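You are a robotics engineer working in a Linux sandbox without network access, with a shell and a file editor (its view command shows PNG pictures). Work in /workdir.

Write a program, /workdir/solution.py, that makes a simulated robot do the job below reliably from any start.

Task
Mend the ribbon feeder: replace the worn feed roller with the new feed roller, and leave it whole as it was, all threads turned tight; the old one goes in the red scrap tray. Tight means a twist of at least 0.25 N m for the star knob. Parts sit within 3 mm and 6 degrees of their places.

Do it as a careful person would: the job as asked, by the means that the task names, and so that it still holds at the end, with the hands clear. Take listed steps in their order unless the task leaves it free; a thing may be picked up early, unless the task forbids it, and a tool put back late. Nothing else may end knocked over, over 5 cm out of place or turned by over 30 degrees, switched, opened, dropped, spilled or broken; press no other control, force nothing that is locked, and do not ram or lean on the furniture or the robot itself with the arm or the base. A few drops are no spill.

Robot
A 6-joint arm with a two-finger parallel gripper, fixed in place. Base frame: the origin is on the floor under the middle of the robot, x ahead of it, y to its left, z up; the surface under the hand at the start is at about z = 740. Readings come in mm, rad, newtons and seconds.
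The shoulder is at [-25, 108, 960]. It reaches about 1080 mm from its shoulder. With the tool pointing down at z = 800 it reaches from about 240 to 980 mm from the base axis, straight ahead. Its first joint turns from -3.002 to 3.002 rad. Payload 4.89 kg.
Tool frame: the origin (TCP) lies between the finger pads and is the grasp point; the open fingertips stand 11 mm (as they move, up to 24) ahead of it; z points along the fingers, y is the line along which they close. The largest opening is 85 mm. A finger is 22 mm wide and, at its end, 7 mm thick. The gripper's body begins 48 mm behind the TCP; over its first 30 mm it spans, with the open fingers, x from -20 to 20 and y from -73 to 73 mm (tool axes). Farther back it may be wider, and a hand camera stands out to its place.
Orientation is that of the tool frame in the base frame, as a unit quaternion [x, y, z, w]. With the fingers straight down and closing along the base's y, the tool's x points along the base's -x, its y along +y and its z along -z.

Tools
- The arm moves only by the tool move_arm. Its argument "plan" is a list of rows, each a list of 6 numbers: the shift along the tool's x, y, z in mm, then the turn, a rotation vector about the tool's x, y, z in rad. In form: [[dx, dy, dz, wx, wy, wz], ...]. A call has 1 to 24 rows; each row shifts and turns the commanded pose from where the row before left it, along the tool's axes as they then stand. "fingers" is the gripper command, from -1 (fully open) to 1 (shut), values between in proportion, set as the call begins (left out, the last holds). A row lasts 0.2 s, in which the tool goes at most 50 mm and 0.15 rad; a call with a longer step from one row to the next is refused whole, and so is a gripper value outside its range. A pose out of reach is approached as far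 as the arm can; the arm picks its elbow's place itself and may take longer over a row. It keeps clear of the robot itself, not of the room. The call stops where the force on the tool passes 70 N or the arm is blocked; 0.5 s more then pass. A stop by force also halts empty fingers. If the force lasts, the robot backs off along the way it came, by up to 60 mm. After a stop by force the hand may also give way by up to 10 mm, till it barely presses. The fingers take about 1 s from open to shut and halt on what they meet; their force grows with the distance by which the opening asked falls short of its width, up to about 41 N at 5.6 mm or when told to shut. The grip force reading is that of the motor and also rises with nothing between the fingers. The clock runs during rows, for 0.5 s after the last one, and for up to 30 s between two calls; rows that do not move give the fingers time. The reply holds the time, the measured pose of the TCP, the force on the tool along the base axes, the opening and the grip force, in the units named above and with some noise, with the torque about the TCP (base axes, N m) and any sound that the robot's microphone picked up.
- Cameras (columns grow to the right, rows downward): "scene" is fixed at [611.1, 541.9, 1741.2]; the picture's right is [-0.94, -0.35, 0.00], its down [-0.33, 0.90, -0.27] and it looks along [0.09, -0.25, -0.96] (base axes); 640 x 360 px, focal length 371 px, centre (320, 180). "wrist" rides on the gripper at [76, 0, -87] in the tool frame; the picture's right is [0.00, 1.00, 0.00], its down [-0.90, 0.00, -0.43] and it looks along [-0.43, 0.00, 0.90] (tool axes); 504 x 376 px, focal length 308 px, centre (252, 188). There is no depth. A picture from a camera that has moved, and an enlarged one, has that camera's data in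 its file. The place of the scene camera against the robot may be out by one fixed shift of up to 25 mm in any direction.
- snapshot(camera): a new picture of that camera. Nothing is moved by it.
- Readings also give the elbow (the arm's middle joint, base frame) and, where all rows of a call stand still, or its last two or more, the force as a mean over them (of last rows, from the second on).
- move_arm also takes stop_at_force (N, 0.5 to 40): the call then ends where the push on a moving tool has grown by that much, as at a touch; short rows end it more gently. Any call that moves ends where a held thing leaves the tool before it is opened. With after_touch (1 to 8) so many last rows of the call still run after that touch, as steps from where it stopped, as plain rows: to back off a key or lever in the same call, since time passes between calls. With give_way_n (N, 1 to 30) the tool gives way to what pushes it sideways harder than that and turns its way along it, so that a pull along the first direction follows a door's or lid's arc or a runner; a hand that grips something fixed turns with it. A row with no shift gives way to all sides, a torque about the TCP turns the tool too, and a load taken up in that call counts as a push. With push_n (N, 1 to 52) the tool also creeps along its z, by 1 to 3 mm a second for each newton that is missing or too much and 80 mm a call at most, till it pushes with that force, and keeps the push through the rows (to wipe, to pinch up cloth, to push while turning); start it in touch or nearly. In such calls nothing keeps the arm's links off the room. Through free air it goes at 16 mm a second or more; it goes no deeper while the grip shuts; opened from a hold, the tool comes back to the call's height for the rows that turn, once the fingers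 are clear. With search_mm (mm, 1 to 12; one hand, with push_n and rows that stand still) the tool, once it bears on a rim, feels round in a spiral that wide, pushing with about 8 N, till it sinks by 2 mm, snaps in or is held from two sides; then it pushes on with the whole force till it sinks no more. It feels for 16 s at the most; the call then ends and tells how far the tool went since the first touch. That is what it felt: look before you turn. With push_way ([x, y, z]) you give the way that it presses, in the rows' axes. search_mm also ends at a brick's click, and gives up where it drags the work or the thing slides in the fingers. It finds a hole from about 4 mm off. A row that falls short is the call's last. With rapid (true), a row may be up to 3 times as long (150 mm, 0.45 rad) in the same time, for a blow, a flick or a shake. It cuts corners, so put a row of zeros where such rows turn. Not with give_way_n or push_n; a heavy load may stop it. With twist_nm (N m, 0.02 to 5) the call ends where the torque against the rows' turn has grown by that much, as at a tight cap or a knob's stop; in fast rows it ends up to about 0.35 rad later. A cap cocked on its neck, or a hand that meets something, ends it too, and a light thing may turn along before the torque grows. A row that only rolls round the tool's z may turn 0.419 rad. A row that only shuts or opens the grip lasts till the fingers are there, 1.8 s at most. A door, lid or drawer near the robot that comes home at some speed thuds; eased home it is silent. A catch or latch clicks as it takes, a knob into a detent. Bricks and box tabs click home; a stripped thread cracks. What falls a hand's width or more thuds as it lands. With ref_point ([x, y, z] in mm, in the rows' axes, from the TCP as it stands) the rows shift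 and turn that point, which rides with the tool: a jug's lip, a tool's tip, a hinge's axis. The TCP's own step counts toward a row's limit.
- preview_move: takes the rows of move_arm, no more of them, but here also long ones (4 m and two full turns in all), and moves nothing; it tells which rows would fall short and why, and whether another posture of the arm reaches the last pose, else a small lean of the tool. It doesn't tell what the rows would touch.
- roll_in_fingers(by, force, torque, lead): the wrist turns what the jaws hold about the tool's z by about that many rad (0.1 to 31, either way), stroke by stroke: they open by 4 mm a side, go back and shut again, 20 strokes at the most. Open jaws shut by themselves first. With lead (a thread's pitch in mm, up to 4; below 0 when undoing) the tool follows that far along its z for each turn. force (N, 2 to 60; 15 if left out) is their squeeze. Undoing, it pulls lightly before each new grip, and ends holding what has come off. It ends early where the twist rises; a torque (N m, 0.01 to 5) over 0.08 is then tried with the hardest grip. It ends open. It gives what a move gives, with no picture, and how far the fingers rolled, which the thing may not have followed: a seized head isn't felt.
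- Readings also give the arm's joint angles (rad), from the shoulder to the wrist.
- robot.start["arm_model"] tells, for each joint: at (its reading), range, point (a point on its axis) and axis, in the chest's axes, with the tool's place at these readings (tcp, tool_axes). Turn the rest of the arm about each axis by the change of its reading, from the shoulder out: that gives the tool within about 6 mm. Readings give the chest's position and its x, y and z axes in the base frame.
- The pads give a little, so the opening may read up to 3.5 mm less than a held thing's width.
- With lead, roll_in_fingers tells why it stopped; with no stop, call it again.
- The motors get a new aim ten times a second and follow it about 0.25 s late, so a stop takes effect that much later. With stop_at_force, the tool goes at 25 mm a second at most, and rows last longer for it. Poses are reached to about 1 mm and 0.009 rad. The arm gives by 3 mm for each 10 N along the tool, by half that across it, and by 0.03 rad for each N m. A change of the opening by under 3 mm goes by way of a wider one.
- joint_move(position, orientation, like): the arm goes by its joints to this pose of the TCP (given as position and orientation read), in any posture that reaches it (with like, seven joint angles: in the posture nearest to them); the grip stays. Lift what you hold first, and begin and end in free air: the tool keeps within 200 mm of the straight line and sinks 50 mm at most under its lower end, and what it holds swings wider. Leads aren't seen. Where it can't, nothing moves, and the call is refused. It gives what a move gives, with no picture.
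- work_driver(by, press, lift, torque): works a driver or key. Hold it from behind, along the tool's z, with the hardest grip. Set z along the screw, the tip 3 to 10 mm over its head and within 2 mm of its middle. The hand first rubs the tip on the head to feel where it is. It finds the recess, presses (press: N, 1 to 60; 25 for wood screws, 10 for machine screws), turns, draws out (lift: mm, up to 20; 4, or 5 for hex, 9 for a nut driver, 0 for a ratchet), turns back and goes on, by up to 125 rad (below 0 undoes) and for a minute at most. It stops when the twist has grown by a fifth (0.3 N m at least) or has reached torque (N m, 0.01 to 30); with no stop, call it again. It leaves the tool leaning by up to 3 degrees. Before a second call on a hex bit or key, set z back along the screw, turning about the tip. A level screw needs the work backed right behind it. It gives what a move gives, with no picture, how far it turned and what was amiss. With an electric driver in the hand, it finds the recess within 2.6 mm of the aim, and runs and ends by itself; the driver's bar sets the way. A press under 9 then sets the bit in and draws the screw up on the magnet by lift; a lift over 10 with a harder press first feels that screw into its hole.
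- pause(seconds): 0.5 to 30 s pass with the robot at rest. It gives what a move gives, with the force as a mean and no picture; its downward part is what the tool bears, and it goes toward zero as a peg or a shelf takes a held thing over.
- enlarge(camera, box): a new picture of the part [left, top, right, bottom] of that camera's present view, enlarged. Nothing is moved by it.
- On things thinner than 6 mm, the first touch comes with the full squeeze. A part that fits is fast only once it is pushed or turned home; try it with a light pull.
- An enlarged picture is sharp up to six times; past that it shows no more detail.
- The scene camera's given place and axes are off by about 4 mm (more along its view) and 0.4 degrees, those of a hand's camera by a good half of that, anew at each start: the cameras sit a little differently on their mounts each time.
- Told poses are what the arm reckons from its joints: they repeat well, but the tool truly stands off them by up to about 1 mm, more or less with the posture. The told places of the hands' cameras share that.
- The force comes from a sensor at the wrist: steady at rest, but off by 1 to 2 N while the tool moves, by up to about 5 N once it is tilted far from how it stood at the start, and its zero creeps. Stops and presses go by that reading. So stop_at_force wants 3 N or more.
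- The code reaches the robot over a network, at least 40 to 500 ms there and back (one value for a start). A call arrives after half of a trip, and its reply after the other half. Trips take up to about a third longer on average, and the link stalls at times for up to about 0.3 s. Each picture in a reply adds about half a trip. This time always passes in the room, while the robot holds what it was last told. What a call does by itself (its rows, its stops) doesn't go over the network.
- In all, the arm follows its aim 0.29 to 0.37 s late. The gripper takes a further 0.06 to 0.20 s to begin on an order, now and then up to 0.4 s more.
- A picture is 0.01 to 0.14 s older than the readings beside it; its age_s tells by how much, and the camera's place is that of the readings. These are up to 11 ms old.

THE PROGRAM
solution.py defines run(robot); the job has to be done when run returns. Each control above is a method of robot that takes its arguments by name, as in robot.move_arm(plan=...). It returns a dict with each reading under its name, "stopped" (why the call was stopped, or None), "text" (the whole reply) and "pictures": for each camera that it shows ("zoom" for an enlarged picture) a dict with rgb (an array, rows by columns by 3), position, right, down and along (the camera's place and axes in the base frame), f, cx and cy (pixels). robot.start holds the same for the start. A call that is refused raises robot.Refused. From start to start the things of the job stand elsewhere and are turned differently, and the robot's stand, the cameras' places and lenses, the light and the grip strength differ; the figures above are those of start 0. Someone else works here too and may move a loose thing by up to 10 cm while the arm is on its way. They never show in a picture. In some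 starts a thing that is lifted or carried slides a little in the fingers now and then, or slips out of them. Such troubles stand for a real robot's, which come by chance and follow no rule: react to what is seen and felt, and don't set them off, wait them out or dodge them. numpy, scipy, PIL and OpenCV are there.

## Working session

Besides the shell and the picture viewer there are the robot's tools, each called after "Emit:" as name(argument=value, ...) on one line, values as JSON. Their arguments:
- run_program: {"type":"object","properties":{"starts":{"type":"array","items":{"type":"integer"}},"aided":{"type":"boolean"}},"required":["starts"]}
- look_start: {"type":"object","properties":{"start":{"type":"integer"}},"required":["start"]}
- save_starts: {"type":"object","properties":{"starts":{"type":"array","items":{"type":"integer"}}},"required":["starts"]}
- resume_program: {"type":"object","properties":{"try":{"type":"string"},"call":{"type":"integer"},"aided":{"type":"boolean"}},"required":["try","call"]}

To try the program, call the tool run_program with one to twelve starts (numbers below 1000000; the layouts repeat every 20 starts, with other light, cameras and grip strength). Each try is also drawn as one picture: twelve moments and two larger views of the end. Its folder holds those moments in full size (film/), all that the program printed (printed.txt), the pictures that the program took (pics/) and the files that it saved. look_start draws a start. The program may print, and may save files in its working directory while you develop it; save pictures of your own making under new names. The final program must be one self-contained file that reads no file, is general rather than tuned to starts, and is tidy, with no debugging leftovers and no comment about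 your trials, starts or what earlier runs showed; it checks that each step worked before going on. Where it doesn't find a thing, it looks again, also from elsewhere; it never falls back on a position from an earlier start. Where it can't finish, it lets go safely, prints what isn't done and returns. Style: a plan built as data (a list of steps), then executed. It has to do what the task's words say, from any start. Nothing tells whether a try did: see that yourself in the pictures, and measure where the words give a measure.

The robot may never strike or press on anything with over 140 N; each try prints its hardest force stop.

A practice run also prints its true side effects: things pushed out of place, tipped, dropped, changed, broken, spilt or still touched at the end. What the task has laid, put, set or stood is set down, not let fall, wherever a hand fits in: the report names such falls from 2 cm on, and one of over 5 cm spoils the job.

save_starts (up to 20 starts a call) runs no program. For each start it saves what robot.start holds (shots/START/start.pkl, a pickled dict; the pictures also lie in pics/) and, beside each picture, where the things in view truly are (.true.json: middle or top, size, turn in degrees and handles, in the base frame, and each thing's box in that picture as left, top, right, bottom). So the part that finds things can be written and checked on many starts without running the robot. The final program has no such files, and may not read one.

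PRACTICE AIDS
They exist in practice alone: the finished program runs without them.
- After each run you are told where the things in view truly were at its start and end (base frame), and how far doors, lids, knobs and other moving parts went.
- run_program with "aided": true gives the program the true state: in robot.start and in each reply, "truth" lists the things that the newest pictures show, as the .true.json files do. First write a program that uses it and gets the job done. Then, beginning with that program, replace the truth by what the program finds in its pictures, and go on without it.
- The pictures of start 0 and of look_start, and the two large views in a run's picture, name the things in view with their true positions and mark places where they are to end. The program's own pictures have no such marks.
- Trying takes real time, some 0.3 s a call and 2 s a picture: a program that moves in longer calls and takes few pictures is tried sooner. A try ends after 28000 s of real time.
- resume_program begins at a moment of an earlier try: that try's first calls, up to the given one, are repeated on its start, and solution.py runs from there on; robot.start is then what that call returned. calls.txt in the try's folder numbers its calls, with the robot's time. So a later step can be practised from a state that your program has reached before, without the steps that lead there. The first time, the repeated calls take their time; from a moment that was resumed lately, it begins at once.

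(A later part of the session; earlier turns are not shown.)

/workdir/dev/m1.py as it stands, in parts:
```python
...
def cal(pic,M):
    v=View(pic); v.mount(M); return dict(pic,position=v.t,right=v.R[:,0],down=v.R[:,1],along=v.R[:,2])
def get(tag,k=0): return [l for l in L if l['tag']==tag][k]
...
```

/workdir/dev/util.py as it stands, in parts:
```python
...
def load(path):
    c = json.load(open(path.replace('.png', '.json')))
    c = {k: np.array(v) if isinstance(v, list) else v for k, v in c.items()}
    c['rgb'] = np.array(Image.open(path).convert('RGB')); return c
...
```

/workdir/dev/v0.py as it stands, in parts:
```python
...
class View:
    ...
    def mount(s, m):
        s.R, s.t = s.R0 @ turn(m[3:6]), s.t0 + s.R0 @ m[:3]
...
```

```bash
cd /workdir; cat > dev/p1_vision.py <<'EOF'
"""Replace the ribbon feeder's worn feed roller with the new one.

The job is the list PLAN at the end of this file. Things are found roughly by colour and then
exactly by fitting their edges in the wrist camera's pictures. Lengths are in mm, angles in
degrees, and a pose is a 4 x 4 matrix in the base frame.
"""
import itertools
from dataclasses import dataclass
from typing import Callable

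import cv2
import numpy as np
from numpy.linalg import inv, norm
from scipy.spatial.transform import Rotation

ROUGH_TABLE_Z = 740.0


# ------------------------------------------------------------------ geometry

def shift(x=0.0, y=0.0, z=0.0):
    pose = np.eye(4)
    pose[:3, 3] = x, y, z
    return pose


def turn(x=0.0, y=0.0, z=0.0):
    """The turn by a rotation vector in degrees."""
    pose = np.eye(4)
    pose[:3, :3] = Rotation.from_rotvec([x, y, z], degrees=True).as_matrix()
    return pose


def turn_of(pose):
    return Rotation.from_matrix(pose[:3, :3]).as_rotvec(degrees=True)


def place(pose):
    return pose[:3, 3].copy()


def placed(pose, at):
    """The same orientation at another place."""
    return shift(*(np.asarray(at) - place(pose))) @ pose


def nudged(pose, by, axes=np.eye(4)):
    """The pose shifted by by[:3] and turned about its own origin by by[3:], along the given axes."""
    rot = axes[:3, :3]
    return placed(turn(*rot @ by[3:]) @ pose, place(pose) + rot @ by[:3])


def carry(pose, points):
    return np.asarray(points, float) @ pose[:3, :3].T + pose[:3, 3]


def unit(vectors):
    return vectors / np.maximum(norm(vectors, axis=-1, keepdims=True), 1e-9)


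def bearing(vector):
    return np.degrees(np.arctan2(vector[1], vector[0]))


def wrapped(angle):
    return (angle + 180.0) % 360.0 - 180.0


def tilt_of(pose):
    return np.degrees(np.arccos(min(1.0, abs(pose[2, 2]))))


def apart(a, b):
    """The level distance between two poses."""
    return norm(a[:2, 3] - b[:2, 3])


def grid(*axes):
    return np.array(list(itertools.product(*axes)), float)


DOWN = turn(y=180)  # the tool pointing down, its camera looking along +x


# ------------------------------------------------------------------ shapes
# A shape tells which edges it shows to an eye, both in its own frame. An edge point is a row of
# 12 numbers: place, tangent, outward direction and cue. The cue is the mix of red, green and blue
# that falls from inside to outside; ANY stands for any change of colour.

GREEN = np.array([-1.0, 1.0, 0.0])
RED = -GREEN
DARK = np.full(3, -1 / 3)
ANY = np.zeros(3)


def block(low, high):
    return grid(*zip(low, high))


def circle(x, y, z, radius, count=36):
    angle = np.linspace(0, 2 * np.pi, count, endpoint=False)
    return np.column_stack([x + radius * np.cos(angle), y + radius * np.sin(angle), np.full(count, z)])


def loop(corners, step, cue):
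    """Evenly spaced edge points round a closed polygon."""
    sides = np.roll(corners, -1, axis=0) - corners
    ends = np.r_[0, np.cumsum(norm(sides, axis=1))]
    run = np.arange(step / 2, ends[-1], step)
    side = np.searchsorted(ends, run) - 1
    tangents = unit(sides[side])
    points = corners[side] + tangents * (run - ends[side])[:, None]
    return np.hstack([points, tangents, unit(points - corners.mean(0)), np.tile(cue, (len(run), 1))])


def outline(corners, eye, step, cue):
    """The silhouette of a convex body."""
    rays = corners - eye
    ahead = unit(rays.mean(0))
    across = unit(np.cross(ahead, [0.31, 0.83, 0.17]))
    flat = np.column_stack([rays @ across, rays @ np.cross(ahead, across)]) / (rays @ ahead)[:, None]
    return loop(corners[cv2.convexHull(np.float32(1000 * flat), returnPoints=False).ravel()], step, cue)


def hidden(points, eye, low, high):
    """Which points an upright box hides from the eye."""
    rays = eye - points + 1e-9
    a, b = (np.array(low) - points) / rays, (np.array(high) - points) / rays
    enter, leave = np.minimum(a, b).max(1), np.maximum(a, b).min(1)
    return (enter < leave) & (leave > 0.01) & (enter < 1)


def feeder_edges(eye):
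    """Plate, bolt washers and motor slots. The origin is on the table under the middle of the
    bridge, and x runs along the bridge from the knob to the motor."""
    plate = np.vstack([block([-125, -62.5, 2.5], [185, 62.5, 9.5]), block([-122.5, -65, 2.5], [182.5, 65, 9.5]),
                       block([-122.5, -62.5, 0], [182.5, 62.5, 12])])
    edges = [outline(plate, eye, 4, GREEN)]
    edges += [loop(circle(x, y, 12.6, 10.4), 2, -GREEN) for x in (-111, 171) for y in (-51, 51)]
    edges += [outline(block([110, y - 3.95, 58.7], [150, y + 3.95, 59.7]), eye, 3, -GREEN) for y in (5, -9, -23, -37)]
    edges = np.vstack(edges)
    for body in (([-78, -17, 52], [78, 17, 68]), ([-82, -20, 66], [-38, 20, 94]), ([100, -50, 12], [166, 24, 56])):
        edges = edges[~hidden(edges[:, :3], eye, *body)]
    return edges


def tray_edges(eye):
    return outline(block([-65, -65, 0], [65, 65, 30]), eye, 3, RED)


def roller_edges(eye, cue):
    end = 17.0 * np.sign(eye[2])
    body = np.vstack([circle(0, 0, z, r) for z, r in ((-17, 24.2), (-16.2, 24.9), (16.2, 24.9), (17, 24.2))])
    edges = [outline(body, eye, 1.5, cue)]
    if abs(eye[2]) > 17 + 0.3 * norm(eye[:2]):
        edges += [loop(circle(0, 0, end, 11.0), 1, -RED), loop(circle(0, 0, end, 5.4), 1.5, ANY)]
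    return np.vstack(edges)


def bridge_edges(eye):
    top = np.array([[-76, -15, 6], [76, -15, 6], [76, 15, 6], [-76, 15, 6]], float)
    holes = [loop(circle(x, 0, 6, radius), 1, ANY) for x, radius in ((-60, 4.8), (17, 4.6), (60, 4.6))]
    return np.vstack([loop(top, 2.5, ANY)] + holes)


STAR = [17.8, 2.0, -0.2, 0.0]
def star_radius(angle):
    return STAR[0] + STAR[1] * np.cos(6 * angle) + STAR[2] * np.cos(12 * angle)


def knob_edges(eye):
    """The rims of the six-lobed head: against the background, and between face and flank."""
    angle = np.linspace(0, 2 * np.pi, 120, endpoint=False)
    star = np.column_stack([np.cos(angle), np.sin(angle), 0 * angle]) * star_radius(angle)[:, None]
    tangents = unit(np.roll(star, -1, axis=0) - np.roll(star, 1, axis=0))
    outward = np.cross(tangents, [0, 0, 1])
    near, far = (13.0, STAR[3]) if eye[2] > 6 else (STAR[3], 13.0)
    facing = (unit(eye - star - [0, 0, 6]) * outward).sum(1)

    def rim(z, other, chosen, cue):
        points = star + [0, 0, z]
        if other is not None:
            for part in (0.15, 0.3, 0.5, 0.75, 1.0):
                passing = points + (eye - points) * part * (other - z) / (eye[2] - z)
                chosen = chosen & (norm(passing[:, :2], axis=1) > star_radius(np.arctan2(passing[:, 1], passing[:, 0])))
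        return np.hstack([points, tangents, outward, np.tile(cue, (len(star), 1))])[chosen]

    return np.vstack([rim(near, far, facing < 0, DARK), rim(far, near, facing > 0, DARK),
                      rim(near, None, facing > 0.3, ANY)])


def fingertip(opening):
    """How far the fingertips stand ahead of the TCP."""
    return np.sqrt(57.15 ** 2 - (opening / 2 - 4.9) ** 2) - 32.0


# ------------------------------------------------------------------ pictures

class View:
    """A picture with its camera. A wrist picture also knows where the fingers were."""

    def __init__(self, picture, mount=np.zeros(6), tool=None, opening=85.0):
        axes = np.column_stack([picture["right"], picture["down"], picture["along"]])
        self.told = shift(*picture["position"]) @ turn(*Rotation.from_matrix(axes).as_rotvec(degrees=True))
        self.remount(mount)
        self.focal, self.centre = picture["f"], np.array([picture["cx"], picture["cy"]])
        self.colours = cv2.GaussianBlur(np.float32(picture["rgb"]), (0, 0), 0.7)
        self.size = np.array(self.colours.shape[1::-1])
        self.tool, self.opening = tool, opening

    def remount(self, mount):
        """Correct the told camera pose for the way the camera truly sits on its mount."""
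        self.camera = self.told @ shift(*mount[:3]) @ turn(*mount[3:])

    def project(self, points):
        local = (points - self.camera[:3, 3]) @ self.camera[:3, :3]
        return self.centre + self.focal * local[..., :2] / np.maximum(local[..., 2:], 1.0)

    def sample(self, pixels):
        pixels = np.float32(np.clip(pixels - 0.5, -10, 2000))
        return cv2.remap(self.colours, pixels[..., 0], pixels[..., 1], cv2.INTER_LINEAR,
                         borderMode=cv2.BORDER_REPLICATE)

    def shows(self, points):
        """Which points lie in the picture and are not behind a finger."""
        pixels = self.project(points)
        shown = ((pixels > 4) & (pixels < self.size - 4)).all(1)
        if self.tool is not None:
            local = carry(inv(self.tool), np.vstack([points, place(self.camera)]))
            inner, tip = self.opening / 2, fingertip(self.opening)
            for side in (local, local * [1, -1, 1]):
                shown &= ~hidden(side[:-1], side[-1], [-12, inner - 0.8, -70], [12.5, inner + 10, tip + 1.5])
                shown &= ~hidden(side[:-1], side[-1], [-16, inner + 2, -70], [16, inner + 22, tip - 9])
                shown &= ~hidden(side[:-1], side[-1], [-22, inner + 2, -70], [22, 85, tip - 32])
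        return shown

    def from_above(self, middle, half, step):
        """The level square round a point as seen from straight above: places, colours, and what is seen."""
        ticks = np.arange(-half, half + 0.1, step)
        places = np.stack(np.meshgrid(ticks, ticks, [0.0]), axis=-1)[:, :, 0] + middle
        seen = self.shows(places.reshape(-1, 3)).reshape(places.shape[:2])
        return places, self.sample(self.project(places)), seen

    def edges(self, shape, pose):
        """The shape's visible edge points in its own frame, their pixels, normals and cues."""
        edges = shape(place(inv(pose) @ self.camera))
        edges = edges[self.shows(carry(pose, edges[:, :3]))] if len(edges) else edges
        points = edges[:, :3]
        pixels, ahead, outside = (self.project(carry(pose, points + 0.05 * way))
                                  for way in (0, edges[:, 3:6], edges[:, 6:9]))
        normals = unit(ahead - pixels)[:, ::-1] * [1, -1]
        normals *= np.where(((outside - pixels) * normals).sum(1) < 0, -1, 1)[:, None]
        return points, pixels, normals, edges[:, 9:]


def contrast(fall, cues):
    """How strongly falls of colour, shaped (points, samples, 3), answer each point's cue."""
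    cued = np.einsum("psc,pc->ps", fall, cues)
    return np.where(cues.any(1)[:, None], cued, norm(fall, axis=2) / 1.7)


def seek_edges(view, pixels, normals, cues, reach):
    """The offset of the best edge along each normal, and its strength."""
    run = np.arange(-reach - 2, reach + 2.01, 0.5)
    line = pixels[:, None] + run[:, None] * normals[:, None]
    sideways = (normals[:, ::-1] * [1, -1])[:, None]
    profile = sum(view.sample(line + k * sideways) for k in (-1, 0, 1)) / 3
    strength = contrast(profile[:, :-3] - profile[:, 3:], cues)
    run = (run[:-3] + run[3:])[1:-1] / 2
    before, here, after = strength[:, :-2], strength[:, 1:-1], strength[:, 2:]
    peaks = np.where((here >= before) & (here > after), here, 0)
    best = np.arange(len(pixels)), np.argmax(peaks * np.exp(-(run / reach) ** 2), axis=1)
    bend = np.minimum(before - 2 * here + after, -1e-6)
    return run[best[1]] + 0.25 * np.clip(((before - after) / bend)[best], -1, 1), peaks[best]


@dataclass
class Fit:
    pose: np.ndarray
    score: float  # the share of the shape's visible edges that the pictures bear out
    mount: np.ndarray = None


def fit(shape, views, guess, doubt, axes=np.eye(4), reaches=(8, 5, 3, 2, 2), mount_doubt=None):
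    """Fit a shape's pose to the pictures. doubt gives the likely errors of the guess along and about
    the axes. With mount_doubt the wrist camera's mounting error is fitted too."""
    doubt = np.r_[doubt, () if mount_doubt is None else mount_doubt]
    errors = np.zeros(len(doubt))

    def pose_at(scaled):
        if mount_doubt is not None:
            for view in views:
                view.remount((scaled * doubt)[6:])
        return nudged(guess, (scaled * doubt)[:6], axes)

    def misses(scaled):
        pose = pose_at(scaled)
        return np.concatenate([((view.project(carry(pose, points)) - found) * normals).sum(1)
                               for view, points, found, normals in matches])

    for reach in reaches:
        pose, matches, weights = pose_at(errors), [], []
        for view in views:
            points, pixels, normals, cues = view.edges(shape, pose)
            if len(points):
                offsets, strengths = seek_edges(view, pixels, normals, cues, reach)
                matches.append((view, points, pixels + offsets[:, None] * normals, normals))
                weights.append(np.clip((strengths - 2.5) / 8, 0, 1))
        if sum(map(len, weights)) < 30:
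            return Fit(pose, 0.0)
        weights, miss = np.concatenate(weights), misses(errors)
        slopes = np.column_stack([(misses(errors + 0.01 * e) - miss) / 0.01 for e in np.eye(len(doubt))])
        for width in np.linspace(reach, max(0.5, reach / 4), 5):
            trust = weights / (1 + (miss / width) ** 2) ** 2 / 2
            step = np.linalg.solve((slopes.T * trust) @ slopes + np.eye(len(doubt)),
                                   -(slopes.T * trust) @ miss - errors)
            errors, miss = errors + step, miss + slopes @ step
    return Fit(pose_at(errors), float(np.mean((weights > 0.15) & (abs(miss) < 1.0))), (errors * doubt)[6:])


def best_guess(shape, view, poses, shifts):
    """The one of the poses, with the one of the shifts, that lies best on the picture's edges."""
    best_score, best = -1.0, poses[0]
    for pose in poses:
        points, _, normals, cues = view.edges(shape, pose)
        if len(points) >= 30:
            pixels = view.project(carry(pose, points)[:, None] + shifts)
            fall = view.sample(pixels - 2.5 * normals[:, None]) - view.sample(pixels + 2.5 * normals[:, None])
            scores = np.tanh(contrast(fall, cues) / 35).mean(0)
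            if scores.max() > best_score:
                best_score, best = scores.max(), shift(*shifts[scores.argmax()]) @ pose
    return best


def tint(colours, cue):
    return colours @ cue / (colours.sum(-1) + 30)


def rectangles(view, middle, half, size, cue):
    """Level rectangles of a given size and tint near a point, the clearest first, as (contrast, pose)."""
    step, rim = 3.0, 3
    places, colours, seen = view.from_above(middle, half, step)
    shade = np.float32(tint(colours, cue))
    shade[~seen] = np.median(shade[seen]) if seen.any() else 0
    hub = (len(shade) - 1) / 2
    length, width = (int(side / step / 2) for side in size)
    found = []
    for yaw in range(0, 90 if length == width else 180, 4):
        turned = cv2.warpAffine(shade, cv2.getRotationMatrix2D((hub, hub), yaw, 1), shade.shape,
                                borderMode=cv2.BORDER_REPLICATE)
        sides = []
        for axis, reach, strip in ((0, width, (2 * length, 2 * rim - 1)), (1, length, (2 * rim - 1, 2 * width))):
            mean = cv2.blur(turned, strip)
            sides += [np.roll(mean, way * (reach - rim), axis) - np.roll(mean, way * (reach + rim), axis)
                      for way in (-1, 1)]
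        score = np.minimum.reduce(sides) * 0.6 + sum(sides) * 0.1
        row, column = np.unravel_index(score.argmax(), score.shape)
        pose = shift(*middle) @ turn(z=yaw) @ shift((column - hub) * step, (row - hub) * step)
        found.append((float(score.max()), pose))
    distinct = []
    for score, pose in sorted(found, key=lambda item: -item[0]):
        if score > 0.025 and all(apart(pose, other) > 100 for _, other in distinct):
            distinct.append((score, pose))
    return distinct
EOF
cat > dev/t1.py <<'EOF'
import sys,pickle,json,time; sys.path.insert(0,'dev')
from p1_vision import *
np.set_printoptions(precision=2,suppress=True,linewidth=200)
for i in range(20):
    s=pickle.load(open(f'shots/{i}/start.pkl','rb'))
    t={x['name']:x for x in json.load(open(f'shots/{i}/pics/000_scene.true.json'))['things']}
    v=View(s['pictures']['scene']); t0=time.time()
    r=rectangles(v,np.array([500,0,752.]),950,(310,130),GREEN)
    q=rectangles(v,np.array([500,0,765.]),950,(130,130),RED)
    print(i,[(round(a,3),(place(p)-t['roller bridge']['centre']-[0,30,0])[:2].round(),round(bearing(p[:3,0]))) for a,p in r[:3]],[(round(a,3),(place(p)-t['red scrap tray']['top'])[:2].round(),round(bearing(p[:3,0]))) for a,p in q[:3]],round(time.time()-t0,1))
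EOF
python3 dev/t1.py | sed 's/array//g'
```

```text
0 [(0.052, ([ 5., -8.]), 88)] [(0.148, ([ 6., -8.]), 0)] 0.5
1 [(0.062, ([-1.,  2.]), 88), (0.027, ([-620.,  640.]), 72)] [(0.126, ([-2.,  6.]), 0)] 0.5
2 [(0.063, ([-19.,   1.]), 88)] [(0.164, ([-18.,   2.]), 0)] 0.4
3 [(0.068, ([ 2., 11.]), 88), (0.032, ([192.,  -2.]), 0)] [(0.17, ([ 6., 10.]), 0)] 0.4
4 [(0.067, ([2., 9.]), 88), (0.025, ([462., -20.]), 36)] [(0.144, ([ 3., 13.]), 4)] 0.4
5 [(0.056, ([-7., 31.]), 92), (0.029, ([ 81., 144.]), 8)] [(0.151, ([-2., 11.]), 88)] 0.4
6 [(0.05, ([-5., 16.]), 92)] [(0.103, ([ 2., -4.]), 0)] 0.4
7 [(0.062, ([-10.,   3.]), 92), (0.029, ([-241., -769.]), 8)] [(0.174, ([-8.,  4.]), 0)] 0.5
8 [(0.06, ([-2., -0.]), 92)] [(0.157, ([2., 2.]), 0)] 0.4
9 [(0.059, ([ 6., -6.]), 88), (0.025, ([206., 246.]), 0)] [(0.166, ([ 8., -6.]), 0)] 0.4
10 [(0.066, ([ 4., -7.]), 88)] [(0.164, ([ 6., -8.]), 0)] 0.5
11 [(0.066, ([21., 12.]), 88)] [(0.164, ([22., 14.]), 0)] 0.5
12 [(0.067, ([14.,  5.]), 92), (0.028, ([435., -99.]), 32)] [(0.134, ([18.,  8.]), 0)] 0.4
13 [(0.061, ([  1., -10.]), 88), (0.031, ([ 84., 120.]), 4)] [(0.151, ([ 3., -8.]), 4)] 0.4
14 [(0.066, ([-1., -4.]), 88), (0.028, ([-193.,  124.]), 40), (0.027, ([-82., 126.]), 0)] [(0.143, ([ 1., -5.]), 4)] 0.4
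15 [(0.04, ([3., 3.]), 76), (0.037, ([  325., -1203.]), 172), (0.029, ([  321., -1367.]), 160)] [(0.166, ([12.,  0.]), 0)] 0.5
16 [(0.06, ([4., 6.]), 88), (0.028, ([ 407., -140.]), 4)] [(0.159, ([ 4., 10.]), 88)] 0.4
17 [(0.074, ([1., 2.]), 88)] [(0.138, ([6., 2.]), 0)] 0.4
18 [(0.057, ([-2., 27.]), 92), (0.026, ([ 161., -134.]), 16), (0.025, ([88., 98.]), 0)] [(0.077, ([2., 1.]), 24)] 0.4
19 [(0.082, ([-8., -5.]), 88), (0.035, ([  77., -118.]), 168)] [(0.166, ([-2., -6.]), 0)] 0.4
```

```bash
cd /workdir && ls -la . dev runs && cat dev/p1_vision.py
```

```text
.:
total 32
drwxr-xr-x  7 agent agent 4096 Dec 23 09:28 .
drwxr-xr-x 22 root  root  4096 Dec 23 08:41 ..
drwxr-xr-x  2 agent agent 4096 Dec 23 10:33 dev
drwxr-xr-x  2 agent agent 4096 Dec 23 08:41 pics
drwxr-xr-x 18 agent agent 4096 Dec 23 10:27 runs
drwxr-xr-x 22 agent agent 4096 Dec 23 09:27 shots
-rw-r--r--  1 agent agent 4048 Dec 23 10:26 solution.py
drwxr-xr-x  3 agent agent 4096 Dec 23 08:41 start0

dev:
total 64
drwxr-xr-x 2 agent agent  4096 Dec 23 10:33 .
drwxr-xr-x 7 agent agent  4096 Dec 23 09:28 ..
-rw-r--r-- 1 agent agent  3544 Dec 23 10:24 fitdims.py
-rw-r--r-- 1 agent agent  1125 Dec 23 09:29 head0.py
-rw-r--r-- 1 agent agent  2452 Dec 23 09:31 head1.py
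-rw-r--r-- 1 agent agent  3601 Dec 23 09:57 head2.py
-rw-r--r-- 1 agent agent  1306 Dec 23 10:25 m1.py
-rw-r--r-- 1 agent agent 15769 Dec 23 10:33 p1_vision.py
-rw-r--r-- 1 agent agent   431 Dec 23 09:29 sheet.py
-rw-r--r-- 1 agent agent   568 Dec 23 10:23 show.py
-rw-r--r-- 1 agent agent   741 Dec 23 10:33 t1.py
-rw-r--r-- 1 agent agent  1231 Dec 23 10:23 util.py
-rw-r--r-- 1 agent agent  3093 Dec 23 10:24 v0.py

runs:
total 72
drwxr-xr-x 18 agent agent 4096 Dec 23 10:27 .
drwxr-xr-x  7 agent agent 4096 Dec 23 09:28 ..
drwxr-xr-x  3 agent agent 4096 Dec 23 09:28 002_start1
drwxr-xr-x  4 agent agent 4096 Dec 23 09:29 003_start5
drwxr-xr-x  4 agent agent 4096 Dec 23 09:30 004_start5
drwxr-xr-x  4 agent agent 4096 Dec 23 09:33 005_start5
drwxr-xr-x  4 agent agent 4096 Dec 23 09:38 006_start5
drwxr-xr-x  4 agent agent 4096 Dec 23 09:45 007_start5
drwxr-xr-x  4 agent agent 4096 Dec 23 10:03 008_start5
drwxr-xr-x  4 agent agent 4096 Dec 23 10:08 009_start5
drwxr-xr-x  4 agent agent 4096 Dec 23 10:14 010_start5
drwxr-xr-x  4 agent agent 4096 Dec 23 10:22 011_start0
drwxr-xr-x  4 agent agent 4096 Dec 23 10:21 011_start1
drwxr-xr-x  4 agent agent 4096 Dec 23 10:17 011_start13
drwxr-xr-x  4 agent agent 4096 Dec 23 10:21 011_start19
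drwxr-xr-x  4 agent agent 4096 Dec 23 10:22 011_start3
drwxr-xr-x  4 agent agent 4096 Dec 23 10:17 011_start9
drwxr-xr-x  3 agent agent 4096 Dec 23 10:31 012_start3
"""Replace the ribbon feeder's worn feed roller with the new one.

The job is the list PLAN at the end of this file. Things are found roughly by colour and then
exactly by fitting their edges in the wrist camera's pictures. Lengths are in mm, angles in
degrees, and a pose is a 4 x 4 matrix in the base frame.
"""
import itertools
from dataclasses import dataclass
from typing import Callable

import cv2
import numpy as np
from numpy.linalg import inv, norm
from scipy.spatial.transform import Rotation

ROUGH_TABLE_Z = 740.0


# ------------------------------------------------------------------ geometry

def shift(x=0.0, y=0.0, z=0.0):
    pose = np.eye(4)
    pose[:3, 3] = x, y, z
    return pose


def turn(x=0.0, y=0.0, z=0.0):
    """The turn by a rotation vector in degrees."""
    pose = np.eye(4)
    pose[:3, :3] = Rotation.from_rotvec([x, y, z], degrees=True).as_matrix()
    return pose


def turn_of(pose):
    return Rotation.from_matrix(pose[:3, :3]).as_rotvec(degrees=True)


def place(pose):
    return pose[:3, 3].copy()


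def placed(pose, at):
    """The same orientation at another place."""
    return shift(*(np.asarray(at) - place(pose))) @ pose


def nudged(pose, by, axes=np.eye(4)):
    """The pose shifted by by[:3] and turned about its own origin by by[3:], along the given axes."""
    rot = axes[:3, :3]
    return placed(turn(*rot @ by[3:]) @ pose, place(pose) + rot @ by[:3])


def carry(pose, points):
    return np.asarray(points, float) @ pose[:3, :3].T + pose[:3, 3]


def unit(vectors):
    return vectors / np.maximum(norm(vectors, axis=-1, keepdims=True), 1e-9)


def bearing(vector):
    return np.degrees(np.arctan2(vector[1], vector[0]))


def wrapped(angle):
    return (angle + 180.0) % 360.0 - 180.0


def tilt_of(pose):
    return np.degrees(np.arccos(min(1.0, abs(pose[2, 2]))))


def apart(a, b):
    """The level distance between two poses."""
    return norm(a[:2, 3] - b[:2, 3])


def grid(*axes):
    return np.array(list(itertools.product(*axes)), float)


DOWN = turn(y=180)  # the tool pointing down, its camera looking along +x


# ------------------------------------------------------------------ shapes
# A shape tells which edges it shows to an eye, both in its own frame. An edge point is a row of
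# 12 numbers: place, tangent, outward direction and cue. The cue is the mix of red, green and blue
# that falls from inside to outside; ANY stands for any change of colour.

GREEN = np.array([-1.0, 1.0, 0.0])
RED = -GREEN
DARK = np.full(3, -1 / 3)
ANY = np.zeros(3)


def block(low, high):
    return grid(*zip(low, high))


def circle(x, y, z, radius, count=36):
    angle = np.linspace(0, 2 * np.pi, count, endpoint=False)
    return np.column_stack([x + radius * np.cos(angle), y + radius * np.sin(angle), np.full(count, z)])


def loop(corners, step, cue):
    """Evenly spaced edge points round a closed polygon."""
    sides = np.roll(corners, -1, axis=0) - corners
    ends = np.r_[0, np.cumsum(norm(sides, axis=1))]
    run = np.arange(step / 2, ends[-1], step)
    side = np.searchsorted(ends, run) - 1
    tangents = unit(sides[side])
    points = corners[side] + tangents * (run - ends[side])[:, None]
    return np.hstack([points, tangents, unit(points - corners.mean(0)), np.tile(cue, (len(run), 1))])


def outline(corners, eye, step, cue):
    """The silhouette of a convex body."""
    rays = corners - eye
    ahead = unit(rays.mean(0))
    across = unit(np.cross(ahead, [0.31, 0.83, 0.17]))
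    flat = np.column_stack([rays @ across, rays @ np.cross(ahead, across)]) / (rays @ ahead)[:, None]
    return loop(corners[cv2.convexHull(np.float32(1000 * flat), returnPoints=False).ravel()], step, cue)


def hidden(points, eye, low, high):
    """Which points an upright box hides from the eye."""
    rays = eye - points + 1e-9
    a, b = (np.array(low) - points) / rays, (np.array(high) - points) / rays
    enter, leave = np.minimum(a, b).max(1), np.maximum(a, b).min(1)
    return (enter < leave) & (leave > 0.01) & (enter < 1)


def feeder_edges(eye):
    """Plate, bolt washers and motor slots. The origin is on the table under the middle of the
    bridge, and x runs along the bridge from the knob to the motor."""
    plate = np.vstack([block([-125, -62.5, 2.5], [185, 62.5, 9.5]), block([-122.5, -65, 2.5], [182.5, 65, 9.5]),
                       block([-122.5, -62.5, 0], [182.5, 62.5, 12])])
    edges = [outline(plate, eye, 4, GREEN)]
    edges += [loop(circle(x, y, 12.6, 10.4), 2, -GREEN) for x in (-111, 171) for y in (-51, 51)]
    edges += [outline(block([110, y - 3.95, 58.7], [150, y + 3.95, 59.7]), eye, 3, -GREEN) for y in (5, -9, -23, -37)]
    edges = np.vstack(edges)
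    for body in (([-78, -17, 52], [78, 17, 68]), ([-82, -20, 66], [-38, 20, 94]), ([100, -50, 12], [166, 24, 56])):
        edges = edges[~hidden(edges[:, :3], eye, *body)]
    return edges


def tray_edges(eye):
    return outline(block([-65, -65, 0], [65, 65, 30]), eye, 3, RED)


def roller_edges(eye, cue):
    end = 17.0 * np.sign(eye[2])
    body = np.vstack([circle(0, 0, z, r) for z, r in ((-17, 24.2), (-16.2, 24.9), (16.2, 24.9), (17, 24.2))])
    edges = [outline(body, eye, 1.5, cue)]
    if abs(eye[2]) > 17 + 0.3 * norm(eye[:2]):
        edges += [loop(circle(0, 0, end, 11.0), 1, -RED), loop(circle(0, 0, end, 5.4), 1.5, ANY)]
    return np.vstack(edges)


def bridge_edges(eye):
    top = np.array([[-76, -15, 6], [76, -15, 6], [76, 15, 6], [-76, 15, 6]], float)
    holes = [loop(circle(x, 0, 6, radius), 1, ANY) for x, radius in ((-60, 4.8), (17, 4.6), (60, 4.6))]
    return np.vstack([loop(top, 2.5, ANY)] + holes)


STAR = [17.8, 2.0, -0.2, 0.0]
def star_radius(angle):
    return STAR[0] + STAR[1] * np.cos(6 * angle) + STAR[2] * np.cos(12 * angle)


def knob_edges(eye):
    """The rims of the six-lobed head: against the background, and between face and flank."""
    angle = np.linspace(0, 2 * np.pi, 120, endpoint=False)
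    star = np.column_stack([np.cos(angle), np.sin(angle), 0 * angle]) * star_radius(angle)[:, None]
    tangents = unit(np.roll(star, -1, axis=0) - np.roll(star, 1, axis=0))
    outward = np.cross(tangents, [0, 0, 1])
    near, far = (13.0, STAR[3]) if eye[2] > 6 else (STAR[3], 13.0)
    facing = (unit(eye - star - [0, 0, 6]) * outward).sum(1)

    def rim(z, other, chosen, cue):
        points = star + [0, 0, z]
        if other is not None:
            for part in (0.15, 0.3, 0.5, 0.75, 1.0):
                passing = points + (eye - points) * part * (other - z) / (eye[2] - z)
                chosen = chosen & (norm(passing[:, :2], axis=1) > star_radius(np.arctan2(passing[:, 1], passing[:, 0])))
        return np.hstack([points, tangents, outward, np.tile(cue, (len(star), 1))])[chosen]

    return np.vstack([rim(near, far, facing < 0, DARK), rim(far, near, facing > 0, DARK),
                      rim(near, None, facing > 0.3, ANY)])


def fingertip(opening):
    """How far the fingertips stand ahead of the TCP."""
    return np.sqrt(57.15 ** 2 - (opening / 2 - 4.9) ** 2) - 32.0


# ------------------------------------------------------------------ pictures

class View:
    """A picture with its camera. A wrist picture also knows where the fingers were."""

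    def __init__(self, picture, mount=np.zeros(6), tool=None, opening=85.0):
        axes = np.column_stack([picture["right"], picture["down"], picture["along"]])
        self.told = shift(*picture["position"]) @ turn(*Rotation.from_matrix(axes).as_rotvec(degrees=True))
        self.remount(mount)
        self.focal, self.centre = picture["f"], np.array([picture["cx"], picture["cy"]])
        self.colours = cv2.GaussianBlur(np.float32(picture["rgb"]), (0, 0), 0.7)
        self.size = np.array(self.colours.shape[1::-1])
        self.tool, self.opening = tool, opening

    def remount(self, mount):
        """Correct the told camera pose for the way the camera truly sits on its mount."""
        self.camera = self.told @ shift(*mount[:3]) @ turn(*mount[3:])

    def project(self, points):
        local = (points - self.camera[:3, 3]) @ self.camera[:3, :3]
        return self.centre + self.focal * local[..., :2] / np.maximum(local[..., 2:], 1.0)

    def sample(self, pixels):
        pixels = np.float32(np.clip(pixels - 0.5, -10, 2000))
        return cv2.remap(self.colours, pixels[..., 0], pixels[..., 1], cv2.INTER_LINEAR,
                         borderMode=cv2.BORDER_REPLICATE)

    def shows(self, points):
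        """Which points lie in the picture and are not behind a finger."""
        pixels = self.project(points)
        shown = ((pixels > 4) & (pixels < self.size - 4)).all(1)
        if self.tool is not None:
            local = carry(inv(self.tool), np.vstack([points, place(self.camera)]))
            inner, tip = self.opening / 2, fingertip(self.opening)
            for side in (local, local * [1, -1, 1]):
                shown &= ~hidden(side[:-1], side[-1], [-12, inner - 0.8, -70], [12.5, inner + 10, tip + 1.5])
                shown &= ~hidden(side[:-1], side[-1], [-16, inner + 2, -70], [16, inner + 22, tip - 9])
                shown &= ~hidden(side[:-1], side[-1], [-22, inner + 2, -70], [22, 85, tip - 32])
        return shown

    def from_above(self, middle, half, step):
        """The level square round a point as seen from straight above: places, colours, and what is seen."""
        ticks = np.arange(-half, half + 0.1, step)
        places = np.stack(np.meshgrid(ticks, ticks, [0.0]), axis=-1)[:, :, 0] + middle
        seen = self.shows(places.reshape(-1, 3)).reshape(places.shape[:2])
        return places, self.sample(self.project(places)), seen

    def edges(self, shape, pose):
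        """The shape's visible edge points in its own frame, their pixels, normals and cues."""
        edges = shape(place(inv(pose) @ self.camera))
        edges = edges[self.shows(carry(pose, edges[:, :3]))] if len(edges) else edges
        points = edges[:, :3]
        pixels, ahead, outside = (self.project(carry(pose, points + 0.05 * way))
                                  for way in (0, edges[:, 3:6], edges[:, 6:9]))
        normals = unit(ahead - pixels)[:, ::-1] * [1, -1]
        normals *= np.where(((outside - pixels) * normals).sum(1) < 0, -1, 1)[:, None]
        return points, pixels, normals, edges[:, 9:]


def contrast(fall, cues):
    """How strongly falls of colour, shaped (points, samples, 3), answer each point's cue."""
    cued = np.einsum("psc,pc->ps", fall, cues)
    return np.where(cues.any(1)[:, None], cued, norm(fall, axis=2) / 1.7)


def seek_edges(view, pixels, normals, cues, reach):
    """The offset of the best edge along each normal, and its strength."""
    run = np.arange(-reach - 2, reach + 2.01, 0.5)
    line = pixels[:, None] + run[:, None] * normals[:, None]
    sideways = (normals[:, ::-1] * [1, -1])[:, None]
    profile = sum(view.sample(line + k * sideways) for k in (-1, 0, 1)) / 3
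    strength = contrast(profile[:, :-3] - profile[:, 3:], cues)
    run = (run[:-3] + run[3:])[1:-1] / 2
    before, here, after = strength[:, :-2], strength[:, 1:-1], strength[:, 2:]
    peaks = np.where((here >= before) & (here > after), here, 0)
    best = np.arange(len(pixels)), np.argmax(peaks * np.exp(-(run / reach) ** 2), axis=1)
    bend = np.minimum(before - 2 * here + after, -1e-6)
    return run[best[1]] + 0.25 * np.clip(((before - after) / bend)[best], -1, 1), peaks[best]


@dataclass
class Fit:
    pose: np.ndarray
    score: float  # the share of the shape's visible edges that the pictures bear out
    mount: np.ndarray = None


def fit(shape, views, guess, doubt, axes=np.eye(4), reaches=(8, 5, 3, 2, 2), mount_doubt=None):
    """Fit a shape's pose to the pictures. doubt gives the likely errors of the guess along and about
    the axes. With mount_doubt the wrist camera's mounting error is fitted too."""
    doubt = np.r_[doubt, () if mount_doubt is None else mount_doubt]
    errors = np.zeros(len(doubt))

    def pose_at(scaled):
        if mount_doubt is not None:
            for view in views:
                view.remount((scaled * doubt)[6:])
        return nudged(guess, (scaled * doubt)[:6], axes)

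    def misses(scaled):
        pose = pose_at(scaled)
        return np.concatenate([((view.project(carry(pose, points)) - found) * normals).sum(1)
                               for view, points, found, normals in matches])

    for reach in reaches:
        pose, matches, weights = pose_at(errors), [], []
        for view in views:
            points, pixels, normals, cues = view.edges(shape, pose)
            if len(points):
                offsets, strengths = seek_edges(view, pixels, normals, cues, reach)
                matches.append((view, points, pixels + offsets[:, None] * normals, normals))
                weights.append(np.clip((strengths - 2.5) / 8, 0, 1))
        if sum(map(len, weights)) < 30:
            return Fit(pose, 0.0)
        weights, miss = np.concatenate(weights), misses(errors)
        slopes = np.column_stack([(misses(errors + 0.01 * e) - miss) / 0.01 for e in np.eye(len(doubt))])
        for width in np.linspace(reach, max(0.5, reach / 4), 5):
            trust = weights / (1 + (miss / width) ** 2) ** 2 / 2
            step = np.linalg.solve((slopes.T * trust) @ slopes + np.eye(len(doubt)),
                                   -(slopes.T * trust) @ miss - errors)
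            errors, miss = errors + step, miss + slopes @ step
    return Fit(pose_at(errors), float(np.mean((weights > 0.15) & (abs(miss) < 1.0))), (errors * doubt)[6:])


def best_guess(shape, view, poses, shifts):
    """The one of the poses, with the one of the shifts, that lies best on the picture's edges."""
    best_score, best = -1.0, poses[0]
    for pose in poses:
        points, _, normals, cues = view.edges(shape, pose)
        if len(points) >= 30:
            pixels = view.project(carry(pose, points)[:, None] + shifts)
            fall = view.sample(pixels - 2.5 * normals[:, None]) - view.sample(pixels + 2.5 * normals[:, None])
            scores = np.tanh(contrast(fall, cues) / 35).mean(0)
            if scores.max() > best_score:
                best_score, best = scores.max(), shift(*shifts[scores.argmax()]) @ pose
    return best


def tint(colours, cue):
    return colours @ cue / (colours.sum(-1) + 30)


def rectangles(view, middle, half, size, cue):
    """Level rectangles of a given size and tint near a point, the clearest first, as (contrast, pose)."""
    step, rim = 3.0, 3
    places, colours, seen = view.from_above(middle, half, step)
    shade = np.float32(tint(colours, cue))
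    shade[~seen] = np.median(shade[seen]) if seen.any() else 0
    hub = (len(shade) - 1) / 2
    length, width = (int(side / step / 2) for side in size)
    found = []
    for yaw in range(0, 90 if length == width else 180, 4):
        turned = cv2.warpAffine(shade, cv2.getRotationMatrix2D((hub, hub), yaw, 1), shade.shape,
                                borderMode=cv2.BORDER_REPLICATE)
        sides = []
        for axis, reach, strip in ((0, width, (2 * length, 2 * rim - 1)), (1, length, (2 * rim - 1, 2 * width))):
            mean = cv2.blur(turned, strip)
            sides += [np.roll(mean, way * (reach - rim), axis) - np.roll(mean, way * (reach + rim), axis)
                      for way in (-1, 1)]
        score = np.minimum.reduce(sides) * 0.6 + sum(sides) * 0.1
        row, column = np.unravel_index(score.argmax(), score.shape)
        pose = shift(*middle) @ turn(z=yaw) @ shift((column - hub) * step, (row - hub) * step)
        found.append((float(score.max()), pose))
    distinct = []
    for score, pose in sorted(found, key=lambda item: -item[0]):
        if score > 0.025 and all(apart(pose, other) > 100 for _, other in distinct):
            distinct.append((score, pose))
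    return distinct
```

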